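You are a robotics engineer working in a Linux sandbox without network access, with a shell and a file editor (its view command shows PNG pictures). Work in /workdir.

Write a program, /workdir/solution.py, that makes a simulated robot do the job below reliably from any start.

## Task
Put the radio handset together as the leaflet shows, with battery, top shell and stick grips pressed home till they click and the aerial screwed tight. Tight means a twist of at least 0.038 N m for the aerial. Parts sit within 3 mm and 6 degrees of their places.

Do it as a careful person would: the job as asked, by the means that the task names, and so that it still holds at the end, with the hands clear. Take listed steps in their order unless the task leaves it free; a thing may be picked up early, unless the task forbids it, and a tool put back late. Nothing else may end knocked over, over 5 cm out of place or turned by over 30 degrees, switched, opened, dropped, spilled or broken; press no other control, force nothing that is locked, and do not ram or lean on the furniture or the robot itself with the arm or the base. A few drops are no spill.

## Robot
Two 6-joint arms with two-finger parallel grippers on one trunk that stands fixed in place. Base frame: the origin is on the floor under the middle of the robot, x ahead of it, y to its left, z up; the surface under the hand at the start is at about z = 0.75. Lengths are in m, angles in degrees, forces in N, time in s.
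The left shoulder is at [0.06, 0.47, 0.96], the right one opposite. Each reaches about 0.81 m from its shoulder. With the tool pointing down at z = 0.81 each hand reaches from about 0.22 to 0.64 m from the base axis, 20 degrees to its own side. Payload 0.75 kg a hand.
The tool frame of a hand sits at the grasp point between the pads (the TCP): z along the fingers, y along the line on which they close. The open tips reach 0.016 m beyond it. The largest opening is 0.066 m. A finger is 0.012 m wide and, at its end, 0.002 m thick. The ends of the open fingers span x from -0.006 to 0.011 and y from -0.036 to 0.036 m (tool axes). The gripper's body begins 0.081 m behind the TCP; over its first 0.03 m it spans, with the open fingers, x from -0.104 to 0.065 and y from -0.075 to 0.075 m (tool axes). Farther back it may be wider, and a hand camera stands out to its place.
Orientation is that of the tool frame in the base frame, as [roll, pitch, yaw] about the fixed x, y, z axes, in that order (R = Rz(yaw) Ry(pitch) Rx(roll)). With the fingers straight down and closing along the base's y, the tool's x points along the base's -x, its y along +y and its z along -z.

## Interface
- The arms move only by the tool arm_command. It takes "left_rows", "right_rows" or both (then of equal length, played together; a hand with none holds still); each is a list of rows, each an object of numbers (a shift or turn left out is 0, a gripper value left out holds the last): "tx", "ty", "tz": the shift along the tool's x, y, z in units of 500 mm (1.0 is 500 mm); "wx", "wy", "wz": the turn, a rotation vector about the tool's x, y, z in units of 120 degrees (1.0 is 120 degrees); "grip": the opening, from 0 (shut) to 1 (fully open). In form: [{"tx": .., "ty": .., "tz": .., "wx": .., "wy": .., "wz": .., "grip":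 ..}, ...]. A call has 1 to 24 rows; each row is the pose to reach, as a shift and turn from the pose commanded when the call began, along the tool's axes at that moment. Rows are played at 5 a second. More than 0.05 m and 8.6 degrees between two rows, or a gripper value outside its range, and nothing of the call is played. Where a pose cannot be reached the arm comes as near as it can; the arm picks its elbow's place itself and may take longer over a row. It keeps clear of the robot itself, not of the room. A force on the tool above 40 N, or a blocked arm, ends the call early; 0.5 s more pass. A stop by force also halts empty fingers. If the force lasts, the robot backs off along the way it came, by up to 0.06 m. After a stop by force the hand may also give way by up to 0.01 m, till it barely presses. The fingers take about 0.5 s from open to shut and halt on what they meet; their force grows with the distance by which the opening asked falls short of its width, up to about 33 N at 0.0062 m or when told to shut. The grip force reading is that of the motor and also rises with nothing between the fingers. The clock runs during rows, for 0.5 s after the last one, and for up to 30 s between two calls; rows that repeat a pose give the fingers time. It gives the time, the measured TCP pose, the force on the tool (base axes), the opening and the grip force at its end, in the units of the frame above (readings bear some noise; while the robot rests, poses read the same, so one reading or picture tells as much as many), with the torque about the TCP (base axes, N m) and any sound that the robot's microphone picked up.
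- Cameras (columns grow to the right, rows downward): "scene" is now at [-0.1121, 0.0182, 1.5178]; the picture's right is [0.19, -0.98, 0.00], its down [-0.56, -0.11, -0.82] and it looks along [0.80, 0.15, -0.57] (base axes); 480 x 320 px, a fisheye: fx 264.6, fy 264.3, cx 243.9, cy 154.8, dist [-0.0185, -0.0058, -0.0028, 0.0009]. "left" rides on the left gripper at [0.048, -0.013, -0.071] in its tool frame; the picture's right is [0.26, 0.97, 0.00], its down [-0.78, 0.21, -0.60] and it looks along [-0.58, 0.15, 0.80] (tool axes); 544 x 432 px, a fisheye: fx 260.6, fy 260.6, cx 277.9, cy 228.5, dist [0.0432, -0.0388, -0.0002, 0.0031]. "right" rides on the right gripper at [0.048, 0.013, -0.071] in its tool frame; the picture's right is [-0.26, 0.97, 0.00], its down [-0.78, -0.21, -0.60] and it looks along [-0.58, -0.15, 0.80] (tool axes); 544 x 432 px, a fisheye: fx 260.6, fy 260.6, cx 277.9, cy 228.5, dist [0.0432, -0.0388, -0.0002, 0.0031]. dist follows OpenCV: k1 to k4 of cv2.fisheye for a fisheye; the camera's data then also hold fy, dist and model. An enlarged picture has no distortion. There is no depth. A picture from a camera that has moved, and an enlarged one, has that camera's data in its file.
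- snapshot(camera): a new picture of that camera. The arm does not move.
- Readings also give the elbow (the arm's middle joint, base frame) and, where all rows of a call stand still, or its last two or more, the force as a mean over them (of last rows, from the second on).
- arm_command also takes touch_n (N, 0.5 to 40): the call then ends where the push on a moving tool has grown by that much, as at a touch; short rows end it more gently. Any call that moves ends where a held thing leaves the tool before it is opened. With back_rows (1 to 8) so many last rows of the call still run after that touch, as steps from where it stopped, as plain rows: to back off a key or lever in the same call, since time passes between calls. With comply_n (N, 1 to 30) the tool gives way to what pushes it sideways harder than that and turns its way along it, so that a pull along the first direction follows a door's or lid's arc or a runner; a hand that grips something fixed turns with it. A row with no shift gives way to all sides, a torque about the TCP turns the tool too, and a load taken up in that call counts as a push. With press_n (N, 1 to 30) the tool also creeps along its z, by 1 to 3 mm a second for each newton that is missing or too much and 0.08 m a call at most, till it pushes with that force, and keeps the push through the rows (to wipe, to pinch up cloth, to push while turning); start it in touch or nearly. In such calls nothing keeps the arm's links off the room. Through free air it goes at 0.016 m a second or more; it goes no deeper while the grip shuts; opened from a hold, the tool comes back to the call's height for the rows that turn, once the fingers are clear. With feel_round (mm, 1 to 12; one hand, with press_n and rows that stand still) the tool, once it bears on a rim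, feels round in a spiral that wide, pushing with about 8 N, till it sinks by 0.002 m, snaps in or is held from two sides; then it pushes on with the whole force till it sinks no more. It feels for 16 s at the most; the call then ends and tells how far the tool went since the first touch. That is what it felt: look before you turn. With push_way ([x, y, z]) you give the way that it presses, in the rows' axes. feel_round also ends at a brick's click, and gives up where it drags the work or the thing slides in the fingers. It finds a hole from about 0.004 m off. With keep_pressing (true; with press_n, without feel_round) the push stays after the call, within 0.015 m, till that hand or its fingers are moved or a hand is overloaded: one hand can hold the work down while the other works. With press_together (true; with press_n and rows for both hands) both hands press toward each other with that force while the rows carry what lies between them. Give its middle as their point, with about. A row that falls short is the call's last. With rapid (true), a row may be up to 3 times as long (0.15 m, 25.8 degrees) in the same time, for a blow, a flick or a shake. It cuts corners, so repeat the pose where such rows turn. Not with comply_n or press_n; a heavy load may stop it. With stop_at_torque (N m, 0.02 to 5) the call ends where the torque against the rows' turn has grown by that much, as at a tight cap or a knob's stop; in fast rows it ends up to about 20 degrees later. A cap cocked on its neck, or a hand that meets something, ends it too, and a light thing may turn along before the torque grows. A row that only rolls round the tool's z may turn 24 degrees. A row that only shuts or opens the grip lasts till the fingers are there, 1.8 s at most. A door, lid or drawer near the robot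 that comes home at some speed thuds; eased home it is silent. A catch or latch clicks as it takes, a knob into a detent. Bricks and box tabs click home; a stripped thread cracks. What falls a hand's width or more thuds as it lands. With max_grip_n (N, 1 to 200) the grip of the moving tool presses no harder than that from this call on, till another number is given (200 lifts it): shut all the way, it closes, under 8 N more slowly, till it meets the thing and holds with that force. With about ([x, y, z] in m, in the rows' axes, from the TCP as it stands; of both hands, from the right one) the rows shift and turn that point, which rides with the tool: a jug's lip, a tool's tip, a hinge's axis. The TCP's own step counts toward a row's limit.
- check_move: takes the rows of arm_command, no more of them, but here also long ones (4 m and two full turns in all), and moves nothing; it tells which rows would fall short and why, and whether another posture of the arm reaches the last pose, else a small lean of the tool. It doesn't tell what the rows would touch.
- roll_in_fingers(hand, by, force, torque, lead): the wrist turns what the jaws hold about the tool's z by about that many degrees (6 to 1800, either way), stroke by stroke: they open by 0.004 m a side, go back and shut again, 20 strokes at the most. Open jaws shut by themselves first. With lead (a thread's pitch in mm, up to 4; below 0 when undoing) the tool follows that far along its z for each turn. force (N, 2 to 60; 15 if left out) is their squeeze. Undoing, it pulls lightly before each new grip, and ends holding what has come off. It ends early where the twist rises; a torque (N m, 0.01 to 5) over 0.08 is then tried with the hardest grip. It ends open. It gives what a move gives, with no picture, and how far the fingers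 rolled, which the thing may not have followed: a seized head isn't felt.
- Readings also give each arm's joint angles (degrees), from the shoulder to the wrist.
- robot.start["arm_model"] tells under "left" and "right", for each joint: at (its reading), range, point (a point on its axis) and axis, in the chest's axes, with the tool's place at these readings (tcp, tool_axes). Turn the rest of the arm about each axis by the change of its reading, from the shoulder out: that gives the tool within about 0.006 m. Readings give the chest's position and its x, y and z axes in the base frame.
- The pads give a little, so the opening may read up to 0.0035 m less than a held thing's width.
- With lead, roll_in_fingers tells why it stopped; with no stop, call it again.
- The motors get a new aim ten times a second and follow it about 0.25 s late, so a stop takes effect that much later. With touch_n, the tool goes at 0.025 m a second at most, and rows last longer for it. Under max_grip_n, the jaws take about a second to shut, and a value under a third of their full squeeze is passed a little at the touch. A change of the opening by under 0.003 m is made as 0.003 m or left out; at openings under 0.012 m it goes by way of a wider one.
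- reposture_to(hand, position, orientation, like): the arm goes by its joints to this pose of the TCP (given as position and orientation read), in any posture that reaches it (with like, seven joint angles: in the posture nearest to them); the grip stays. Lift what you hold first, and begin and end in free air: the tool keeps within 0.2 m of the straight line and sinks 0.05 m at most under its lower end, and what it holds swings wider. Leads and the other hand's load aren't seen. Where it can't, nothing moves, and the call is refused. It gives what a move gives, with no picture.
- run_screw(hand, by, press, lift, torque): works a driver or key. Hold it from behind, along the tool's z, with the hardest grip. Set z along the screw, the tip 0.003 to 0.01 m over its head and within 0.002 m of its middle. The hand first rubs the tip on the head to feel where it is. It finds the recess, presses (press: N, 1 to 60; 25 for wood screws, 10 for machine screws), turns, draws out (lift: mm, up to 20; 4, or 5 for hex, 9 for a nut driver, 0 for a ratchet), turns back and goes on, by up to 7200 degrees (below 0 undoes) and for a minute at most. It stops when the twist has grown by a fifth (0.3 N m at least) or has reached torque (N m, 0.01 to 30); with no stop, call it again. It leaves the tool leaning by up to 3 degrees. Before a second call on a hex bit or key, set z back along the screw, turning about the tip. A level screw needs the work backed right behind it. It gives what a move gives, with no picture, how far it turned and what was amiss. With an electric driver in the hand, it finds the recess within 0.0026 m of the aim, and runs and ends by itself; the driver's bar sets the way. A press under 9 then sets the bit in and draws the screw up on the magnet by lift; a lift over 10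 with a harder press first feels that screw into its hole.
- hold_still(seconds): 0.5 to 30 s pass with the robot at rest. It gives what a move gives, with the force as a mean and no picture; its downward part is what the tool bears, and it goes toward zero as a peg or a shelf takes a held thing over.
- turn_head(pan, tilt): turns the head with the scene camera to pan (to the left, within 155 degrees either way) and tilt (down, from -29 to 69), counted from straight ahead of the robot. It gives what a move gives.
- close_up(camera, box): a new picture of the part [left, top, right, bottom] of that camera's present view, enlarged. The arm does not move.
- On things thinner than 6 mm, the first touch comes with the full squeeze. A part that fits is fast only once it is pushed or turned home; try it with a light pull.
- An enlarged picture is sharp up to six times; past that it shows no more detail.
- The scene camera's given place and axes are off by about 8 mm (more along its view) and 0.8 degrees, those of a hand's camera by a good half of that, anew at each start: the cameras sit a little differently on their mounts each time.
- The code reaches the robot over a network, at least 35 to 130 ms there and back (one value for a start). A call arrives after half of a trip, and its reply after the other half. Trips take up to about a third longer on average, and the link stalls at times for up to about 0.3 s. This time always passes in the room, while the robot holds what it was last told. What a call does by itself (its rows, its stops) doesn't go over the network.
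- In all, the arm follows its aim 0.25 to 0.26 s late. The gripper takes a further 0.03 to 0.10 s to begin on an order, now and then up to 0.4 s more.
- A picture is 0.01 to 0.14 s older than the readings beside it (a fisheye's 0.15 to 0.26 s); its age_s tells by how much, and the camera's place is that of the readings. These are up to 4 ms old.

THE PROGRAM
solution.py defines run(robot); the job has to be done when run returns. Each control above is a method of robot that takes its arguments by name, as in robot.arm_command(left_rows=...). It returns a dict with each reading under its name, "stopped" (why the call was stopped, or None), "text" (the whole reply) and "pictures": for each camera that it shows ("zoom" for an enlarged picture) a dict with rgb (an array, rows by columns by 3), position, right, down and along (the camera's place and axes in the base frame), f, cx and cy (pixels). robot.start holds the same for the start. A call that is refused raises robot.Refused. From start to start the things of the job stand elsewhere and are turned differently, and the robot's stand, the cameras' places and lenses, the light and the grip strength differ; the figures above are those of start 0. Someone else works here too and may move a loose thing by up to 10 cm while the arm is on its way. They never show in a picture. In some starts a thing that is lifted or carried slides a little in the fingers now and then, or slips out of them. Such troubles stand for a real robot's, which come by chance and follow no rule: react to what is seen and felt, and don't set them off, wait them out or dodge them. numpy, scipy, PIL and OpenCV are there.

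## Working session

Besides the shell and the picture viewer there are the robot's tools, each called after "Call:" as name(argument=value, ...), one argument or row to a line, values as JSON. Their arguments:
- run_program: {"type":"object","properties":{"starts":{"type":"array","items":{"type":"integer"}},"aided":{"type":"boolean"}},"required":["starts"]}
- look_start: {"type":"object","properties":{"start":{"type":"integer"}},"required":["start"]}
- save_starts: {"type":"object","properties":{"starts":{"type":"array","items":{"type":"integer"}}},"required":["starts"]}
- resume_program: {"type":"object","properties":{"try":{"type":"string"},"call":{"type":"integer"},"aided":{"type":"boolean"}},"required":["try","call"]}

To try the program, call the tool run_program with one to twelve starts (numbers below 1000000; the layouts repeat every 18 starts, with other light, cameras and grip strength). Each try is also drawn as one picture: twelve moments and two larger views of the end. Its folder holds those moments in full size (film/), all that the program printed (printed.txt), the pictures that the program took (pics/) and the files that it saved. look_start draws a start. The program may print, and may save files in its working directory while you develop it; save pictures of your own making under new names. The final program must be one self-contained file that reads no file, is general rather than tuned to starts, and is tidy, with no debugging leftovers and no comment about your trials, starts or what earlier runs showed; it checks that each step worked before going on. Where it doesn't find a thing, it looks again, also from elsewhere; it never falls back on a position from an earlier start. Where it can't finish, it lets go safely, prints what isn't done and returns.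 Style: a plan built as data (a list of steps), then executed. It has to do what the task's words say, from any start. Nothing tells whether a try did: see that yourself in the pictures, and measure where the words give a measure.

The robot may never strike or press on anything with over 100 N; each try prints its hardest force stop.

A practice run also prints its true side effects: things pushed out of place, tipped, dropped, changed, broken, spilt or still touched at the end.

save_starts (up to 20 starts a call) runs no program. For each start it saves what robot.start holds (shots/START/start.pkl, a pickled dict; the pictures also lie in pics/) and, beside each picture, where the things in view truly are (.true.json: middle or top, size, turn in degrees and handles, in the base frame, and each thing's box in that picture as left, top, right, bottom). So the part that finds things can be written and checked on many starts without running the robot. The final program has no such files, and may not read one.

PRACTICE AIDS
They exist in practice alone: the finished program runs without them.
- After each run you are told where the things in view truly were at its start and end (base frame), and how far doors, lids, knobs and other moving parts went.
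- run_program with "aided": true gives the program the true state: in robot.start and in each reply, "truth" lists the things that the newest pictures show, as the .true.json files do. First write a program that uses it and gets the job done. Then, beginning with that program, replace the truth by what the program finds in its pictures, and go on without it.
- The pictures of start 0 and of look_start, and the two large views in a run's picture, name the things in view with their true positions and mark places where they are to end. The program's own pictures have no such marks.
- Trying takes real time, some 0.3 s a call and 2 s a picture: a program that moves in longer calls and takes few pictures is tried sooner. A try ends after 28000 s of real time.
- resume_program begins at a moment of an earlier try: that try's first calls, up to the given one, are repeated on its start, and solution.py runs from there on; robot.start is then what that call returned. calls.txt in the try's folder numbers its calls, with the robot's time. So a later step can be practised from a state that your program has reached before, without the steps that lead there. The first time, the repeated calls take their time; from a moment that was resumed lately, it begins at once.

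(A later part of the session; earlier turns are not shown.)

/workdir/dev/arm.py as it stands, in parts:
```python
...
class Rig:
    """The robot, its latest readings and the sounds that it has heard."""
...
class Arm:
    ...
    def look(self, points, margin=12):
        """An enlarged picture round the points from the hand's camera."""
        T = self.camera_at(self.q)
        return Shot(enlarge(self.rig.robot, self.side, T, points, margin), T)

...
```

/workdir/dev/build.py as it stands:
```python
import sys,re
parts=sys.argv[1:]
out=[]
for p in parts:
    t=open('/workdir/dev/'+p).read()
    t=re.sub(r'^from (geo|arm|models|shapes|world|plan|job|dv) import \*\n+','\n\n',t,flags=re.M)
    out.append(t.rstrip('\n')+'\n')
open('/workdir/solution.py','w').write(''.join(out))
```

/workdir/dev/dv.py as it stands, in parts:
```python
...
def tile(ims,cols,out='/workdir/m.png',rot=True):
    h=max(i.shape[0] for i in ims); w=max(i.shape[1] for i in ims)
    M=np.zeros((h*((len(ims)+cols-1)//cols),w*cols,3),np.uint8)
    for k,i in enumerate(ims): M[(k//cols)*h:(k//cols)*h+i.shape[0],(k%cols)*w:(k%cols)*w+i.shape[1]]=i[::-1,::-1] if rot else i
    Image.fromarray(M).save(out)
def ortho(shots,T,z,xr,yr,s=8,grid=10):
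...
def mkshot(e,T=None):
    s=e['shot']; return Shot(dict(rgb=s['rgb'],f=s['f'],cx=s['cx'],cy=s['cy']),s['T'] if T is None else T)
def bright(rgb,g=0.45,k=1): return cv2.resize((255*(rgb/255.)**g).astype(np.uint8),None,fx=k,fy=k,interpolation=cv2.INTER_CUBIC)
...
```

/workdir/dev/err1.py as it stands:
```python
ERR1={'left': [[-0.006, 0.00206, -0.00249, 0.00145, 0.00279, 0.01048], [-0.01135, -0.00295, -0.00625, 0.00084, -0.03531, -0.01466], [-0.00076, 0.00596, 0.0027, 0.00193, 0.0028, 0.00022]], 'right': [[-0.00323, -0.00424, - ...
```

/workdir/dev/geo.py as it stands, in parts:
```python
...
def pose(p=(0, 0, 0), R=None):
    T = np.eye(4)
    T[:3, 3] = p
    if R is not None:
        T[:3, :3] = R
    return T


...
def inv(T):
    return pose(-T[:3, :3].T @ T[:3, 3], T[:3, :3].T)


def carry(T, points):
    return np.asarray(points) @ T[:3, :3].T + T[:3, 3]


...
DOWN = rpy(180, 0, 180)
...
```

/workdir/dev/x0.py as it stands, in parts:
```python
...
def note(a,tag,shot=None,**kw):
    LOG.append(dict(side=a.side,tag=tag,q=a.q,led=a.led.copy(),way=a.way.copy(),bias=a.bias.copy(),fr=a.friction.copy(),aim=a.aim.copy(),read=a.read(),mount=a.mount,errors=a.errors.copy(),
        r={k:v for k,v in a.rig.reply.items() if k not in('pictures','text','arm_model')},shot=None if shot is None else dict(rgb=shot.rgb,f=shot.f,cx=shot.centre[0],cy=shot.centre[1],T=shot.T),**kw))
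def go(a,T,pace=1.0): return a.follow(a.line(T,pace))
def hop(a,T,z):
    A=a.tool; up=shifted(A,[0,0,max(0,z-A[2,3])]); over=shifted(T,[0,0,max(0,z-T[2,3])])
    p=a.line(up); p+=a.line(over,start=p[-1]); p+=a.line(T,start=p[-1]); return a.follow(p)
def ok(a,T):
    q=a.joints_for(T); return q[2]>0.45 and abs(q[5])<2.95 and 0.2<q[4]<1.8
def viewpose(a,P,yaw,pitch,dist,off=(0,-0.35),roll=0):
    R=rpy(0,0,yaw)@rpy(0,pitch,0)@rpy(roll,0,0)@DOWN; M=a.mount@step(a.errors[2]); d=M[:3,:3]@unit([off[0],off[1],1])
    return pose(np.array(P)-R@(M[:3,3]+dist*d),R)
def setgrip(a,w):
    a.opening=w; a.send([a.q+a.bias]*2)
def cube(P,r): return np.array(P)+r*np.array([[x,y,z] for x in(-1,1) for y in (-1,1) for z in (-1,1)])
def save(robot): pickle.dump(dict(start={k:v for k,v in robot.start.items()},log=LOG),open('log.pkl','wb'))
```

View /workdir/m.png

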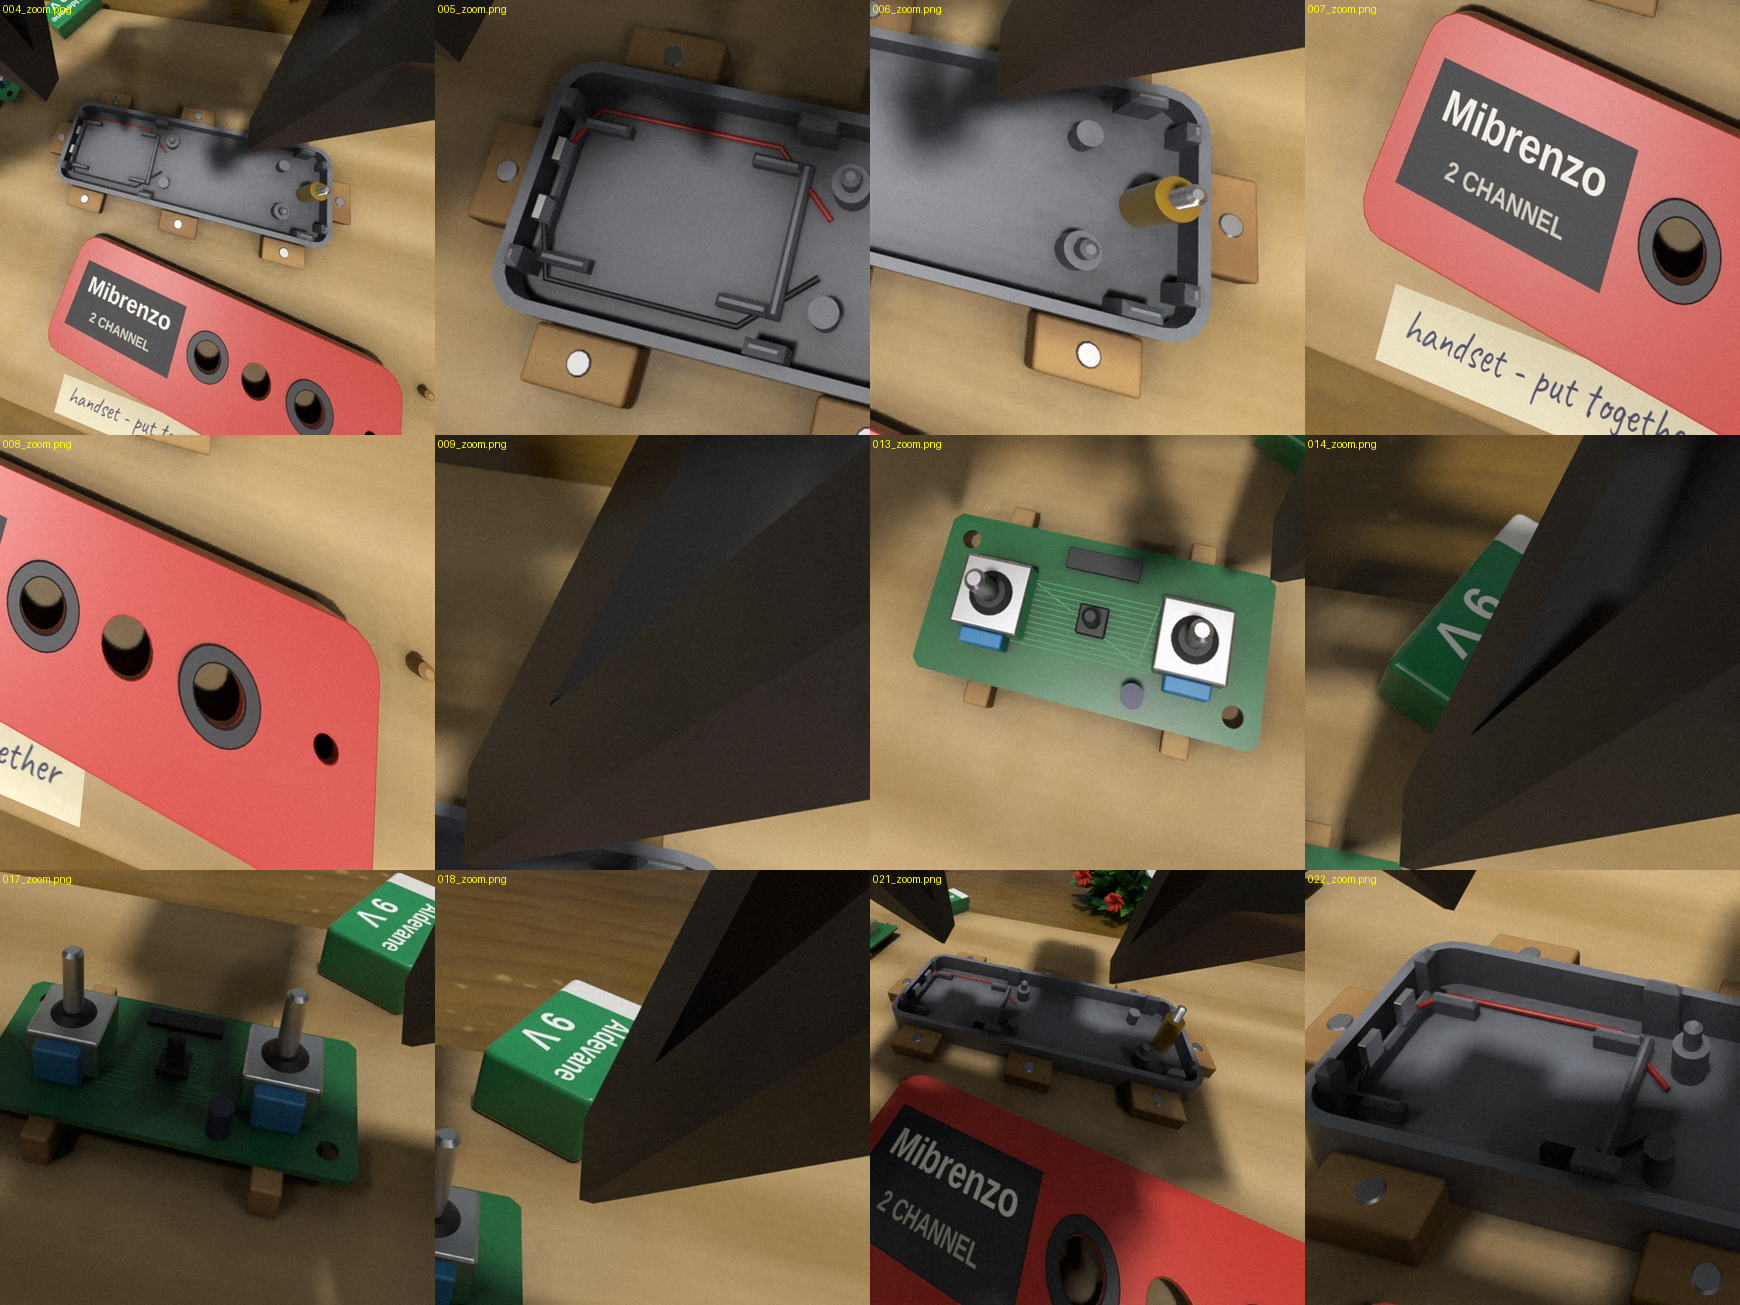

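View /workdir/m2.png

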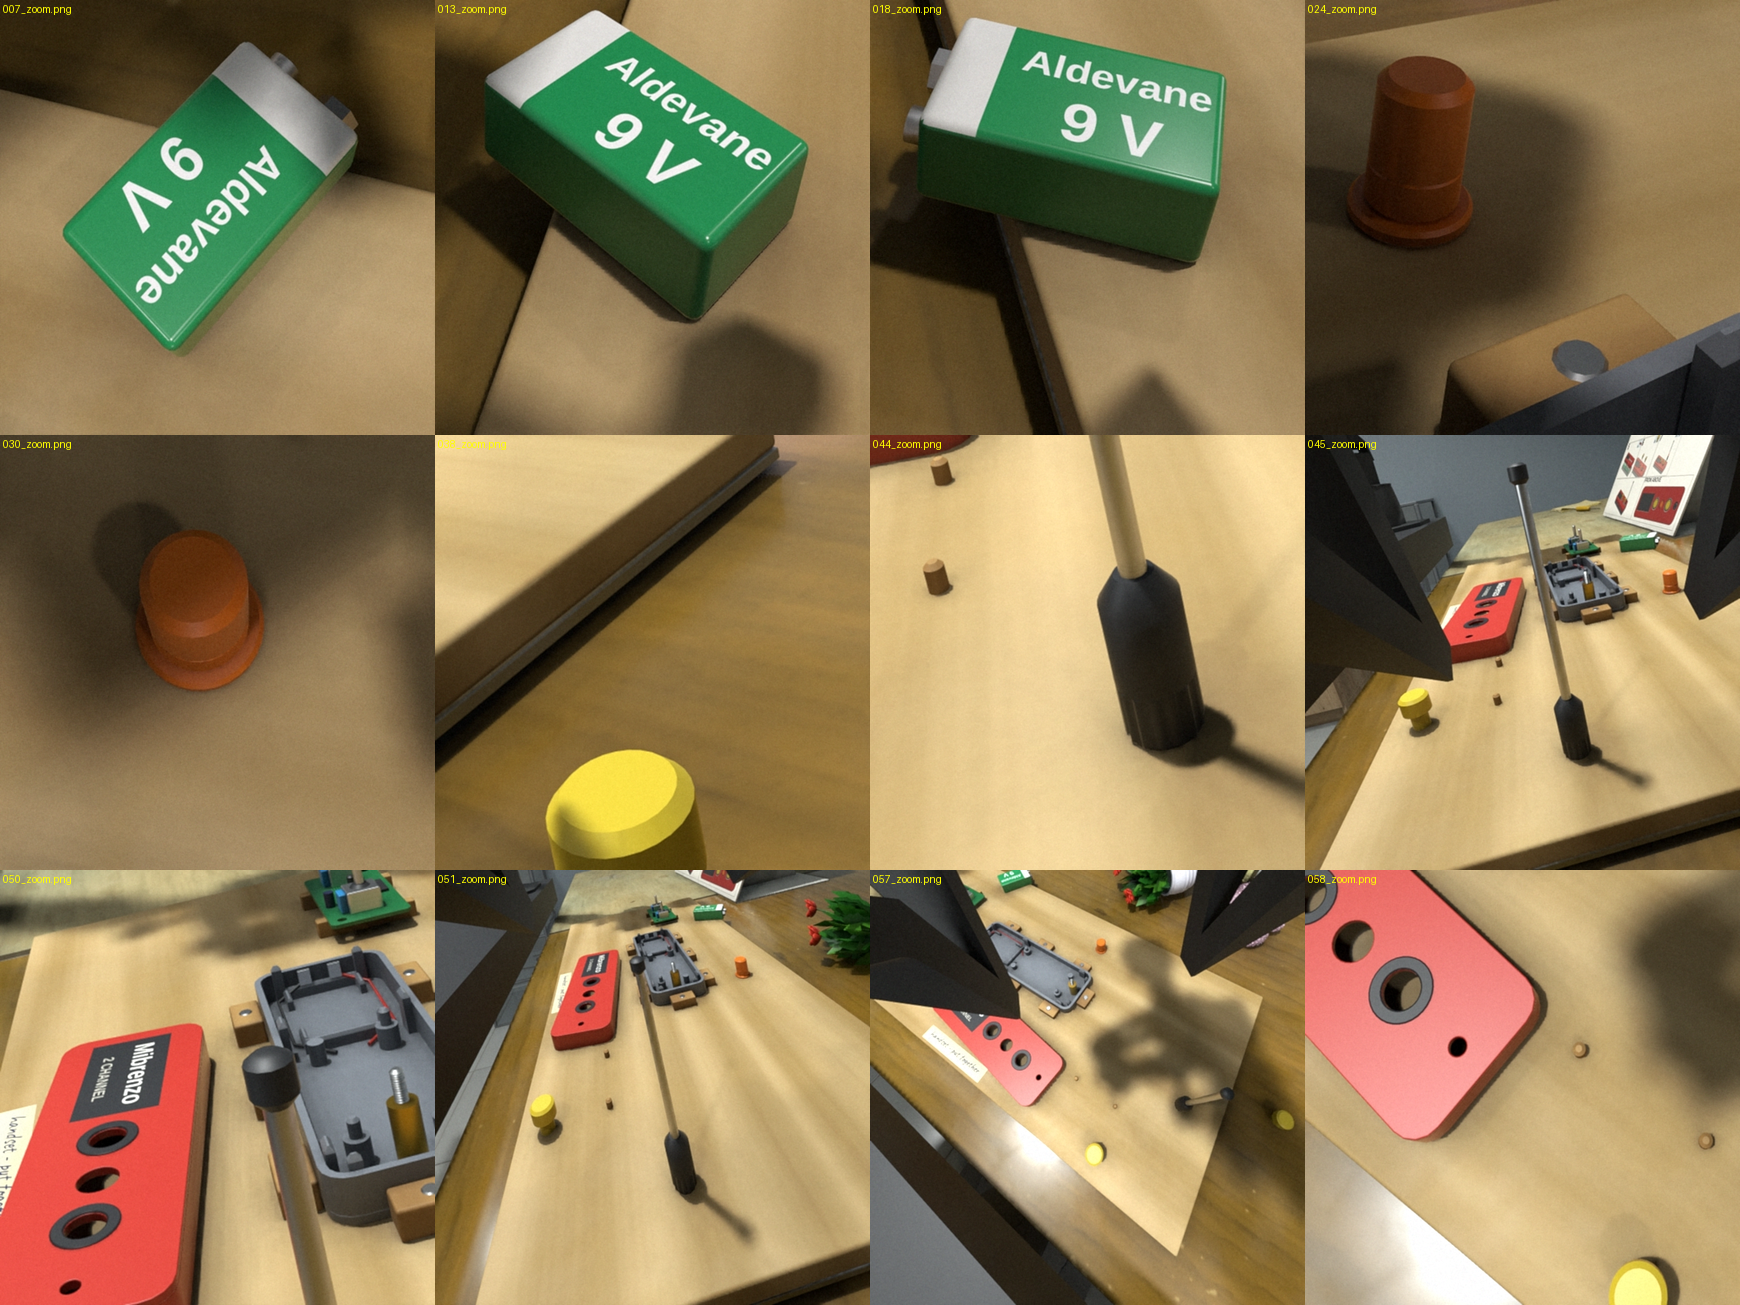

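```bash
cd /workdir/dev; cat > e5.py <<'E'
def run(robot):
    rig=Rig(robot); L,R=rig.arms; t=time.time()
    for a in rig.arms: a.errors=np.array(ERR1[a.side])
    try:
        go(R,pose([0.27,-0.44,1.05],DOWN))
        things=[(L,'battery',[0.305,0.21,0.773],0.028,0.135),(L,'button',[0.501,0.084,0.757],0.012,0.135),(L,'grip',[0.245,0.173,0.773],0.012,0.13)]
        for a,name,P,r,dist in things:
            for yaw,pitch in ((0,0),(-45,-22),(-90,0),(-135,-15),(170,0),(90,0),(45,-22)):
                for dd in (0,0.01,0.02,0.03,0.04):
                    T=viewpose(a,P,yaw,pitch,dist+dd)
                    low=carry(T,[[0,0.036,0.016],[0,-0.036,0.016]])[:,2].min()
                    if low>0.803: break
                if not ok(a,T) or low<0.803: print('skip',name,yaw,pitch,round(low,3)); continue
                hop(a,T,0.85); note(a,name,a.look(cube(P,r*0.8),6))
        for a in (L,R):
            sg=1 if a is L else -1
            if a is R: go(L,pose([0.27,0.44,1.05],DOWN))
            go(a,pose([0.33,0.05*sg,0.93],DOWN))
            for w in (0.066,0.045,0.025,0.012):
                setgrip(a,w); T=a.tool
                note(a,'fing',a.look(carry(T,[[0,w/2+0.01,0.018],[0,-w/2-0.01,0.018],[0.01,w/2+0.01,-0.02],[0.01,-w/2-0.01,-0.02]])))
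        setgrip(R,0.066); P=[0.325,-0.222,0.822]
        for yaw,pitch,d in ((0,0,0.2),(45,-25,0.2),(90,-25,0.2),(0,-25,0.2),(135,-20,0.2),(90,-40,0.18)):
            T=viewpose(R,P,yaw,pitch,d)
            if not ok(R,T): print('skip',yaw,pitch); continue
            l=carry(inv(T),[[0.325,-0.222,z] for z in np.linspace(0.77,0.885,12)])
            if ((l[:,2]<-0.06)&(np.abs(l[:,:2]).max(1)<0.12)|(l[:,2]<0.025)&(np.abs(l[:,0])<0.03)&(np.abs(l[:,1])<0.06)).any(): print('aerial',yaw,pitch); continue
            hop(R,T,0.925); note(R,'aerial',R.look([[0.325,-0.222,0.76],[0.325,-0.222,0.885]],10)); note(R,'aerialfoot',R.look(cube([0.325,-0.222,0.78],0.015),6)); note(R,'aerialtop',R.look(cube([0.325,-0.222,0.875],0.01),6))
    finally: save(robot); print('wall',time.time()-t,'sim',rig.reply['time'])
E
python3 build.py geo.py arm.py x0.py err1.py e5.py
python3 - <<'E'
from dv import *
L=pickle.load(open('../runs/012_start1/log.pkl','rb'))['log']
print([(i,e['tag']) for i,e in enumerate(L)])
tile([bright(e['shot']['rgb'],0.7,0.7) for e in L],5)
E
```

```text
[(0, 'pcb'), (1, 'pcb'), (2, 'pcb'), (3, 'pcb'), (4, 'pcb'), (5, 'pcb'), (6, 'pcb'), (7, 'pcb'), (8, 'grip'), (9, 'grip'), (10, 'grip'), (11, 'grip'), (12, 'grip'), (13, 'grip'), (14, 'grip'), (15, 'top'), (16, 'top'), (17, 'top'), (18, 'top'), (19, 'top'), (20, 'top')]
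```

Call:
run_program(
  starts=[1],
)

```text
start 1: the program ran to its end; ended at 176 s after 92 calls; force stops 0; side effects: none; picture: runs/014_start1/film.png
truly, at the start (base frame, m): circuit board middle [0.4, 0.17, 0.786], turned -90.0 degrees; lamp button middle [0.501, 0.084, 0.756], turned 88.0 degrees; block battery middle [0.305, 0.21, 0.773], turned 31.0 degrees; top shell middle [0.407, -0.226, 0.771], turned -75.0 degrees; stick grip middle [0.245, 0.173, 0.773], turned -68.0 degrees; stick grip middle [0.269, -0.134, 0.773], turned -164.0 degrees; aerial middle [0.325, -0.222, 0.822], turned -90.0 degrees; lower shell middle [0.365, 0.0, 0.781], turned -90.0 degrees; handset job board middle [0.355, 0.0, 0.761], turned -90.0 degrees; radio handset leaflet middle [0.612, 0.369, 0.883], turned -91.0 degrees; artificial plant middle [0.583, -0.066, 0.781], turned -129.0 degrees; plush flower middle [0.592, -0.199, 0.768]; striped plush pig middle [0.684, -0.201, 0.776]; plush puppy middle [0.74, -0.069, 0.768]
truly, at the end (base frame, m): circuit board middle [0.4, 0.17, 0.786], turned -90.0 degrees; lamp button middle [0.501, 0.084, 0.756], turned 88.0 degrees; block battery middle [0.305, 0.21, 0.773], turned 31.0 degrees; top shell middle [0.407, -0.226, 0.771], turned -75.0 degrees; stick grip middle [0.245, 0.173, 0.773], turned -68.0 degrees; stick grip middle [0.269, -0.134, 0.773], turned -164.0 degrees; aerial middle [0.325, -0.222, 0.822], turned -90.0 degrees; lower shell middle [0.365, 0.0, 0.781], turned -90.0 degrees; plush flower middle [0.592, -0.199, 0.768]; handset job board middle [0.355, 0.0, 0.761], turned -90.0 degrees; artificial plant middle [0.583, -0.066, 0.781], turned -129.0 degrees; striped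 plush pig middle [0.684, -0.201, 0.776]; radio handset leaflet middle [0.612, 0.369, 0.883], turned -91.0 degrees; drive stick middle [0.712, -0.254, 0.787], turned to -0.0 degrees (shut 0.0, open 25.0); remote control middle [0.741, -0.221, 0.761], turned -136.0 degrees
truly, parts that move: front wheels turns from 0 (shut) to 360 (open) degrees: 0 at the start, 0 to 0 on the way, 0 at the end; drive stick turns from 0 (shut) to 25 (open) degrees: -0 at the start, -0 to -0 on the way, -0 at the end
skip button -135 -15 0.806
wall 274.0415632724762 sim 175.6
```

View /workdir/m.png

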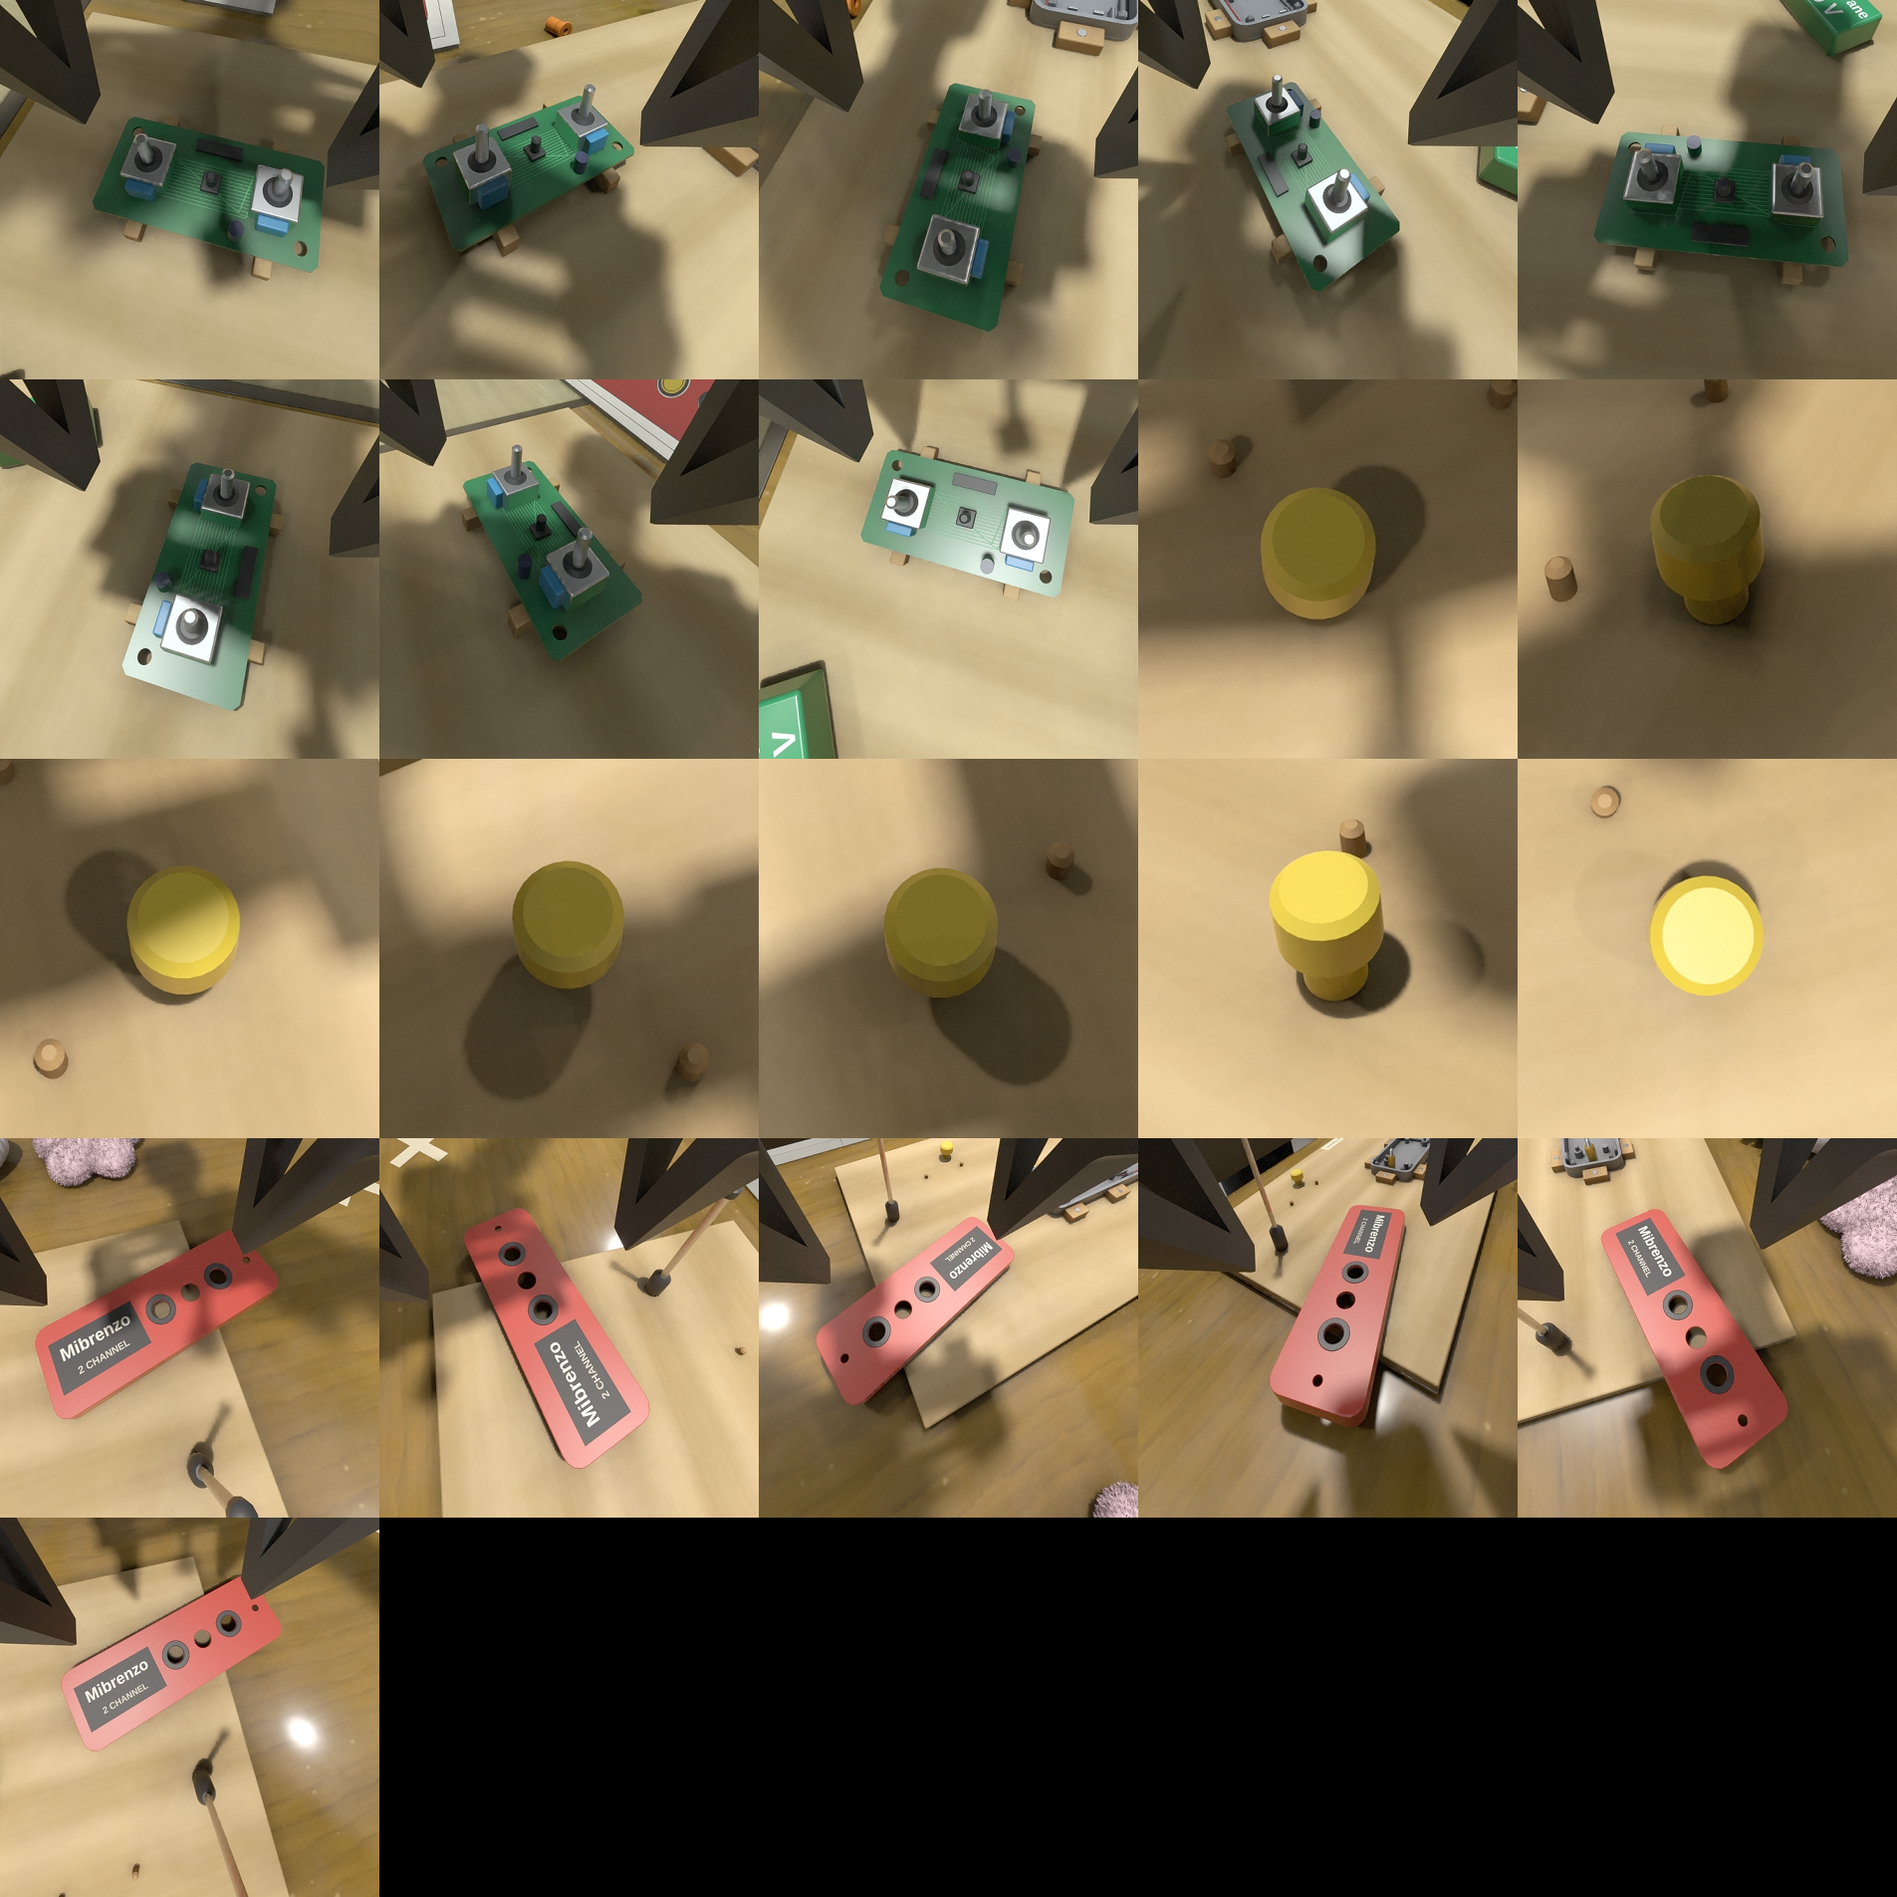

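```bash
cd /workdir/dev; python3 - <<'E'
from dv import *
L=pickle.load(open('../runs/012_start1/log.pkl','rb'))['log']
T=pose([0.4,0.17,0.772])
ims=[ortho([mkshot(L[i])],T,z,(-24,24),(-46,46),10,5) for i,z in ((7,1.6),(0,1.6),(7,11.6),(0,11.6),(4,1.6),(4,11.6))]
tile(ims,2,rot=False)
L2=pickle.load(open('../runs/014_start1/log.pkl','rb'))['log']
print([(i,e['tag']) for i,e in enumerate(L2)])
tile([bright(e['shot']['rgb'],0.7,0.5) for e in L2],7,out='/workdir/m2.png')
E
```

```text
[(0, 'battery'), (1, 'battery'), (2, 'battery'), (3, 'battery'), (4, 'battery'), (5, 'battery'), (6, 'battery'), (7, 'button'), (8, 'button'), (9, 'button'), (10, 'button'), (11, 'button'), (12, 'button'), (13, 'grip'), (14, 'grip'), (15, 'grip'), (16, 'grip'), (17, 'grip'), (18, 'grip'), (19, 'grip'), (20, 'fing'), (21, 'fing'), (22, 'fing'), (23, 'fing'), (24, 'fing'), (25, 'fing'), (26, 'fing'), (27, 'fing'), (28, 'aerial'), (29, 'aerialfoot'), (30, 'aerialtop'), (31, 'aerial'), (32, 'aerialfoot'), (33, 'aerialtop'), (34, 'aerial'), (35, 'aerialfoot'), (36, 'aerialtop'), (37, 'aerial'), (38, 'aerialfoot'), (39, 'aerialtop'), (40, 'aerial'), (41, 'aerialfoot'), (42, 'aerialtop'), (43, 'aerial'), (44, 'aerialfoot'), (45, 'aerialtop')]
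```

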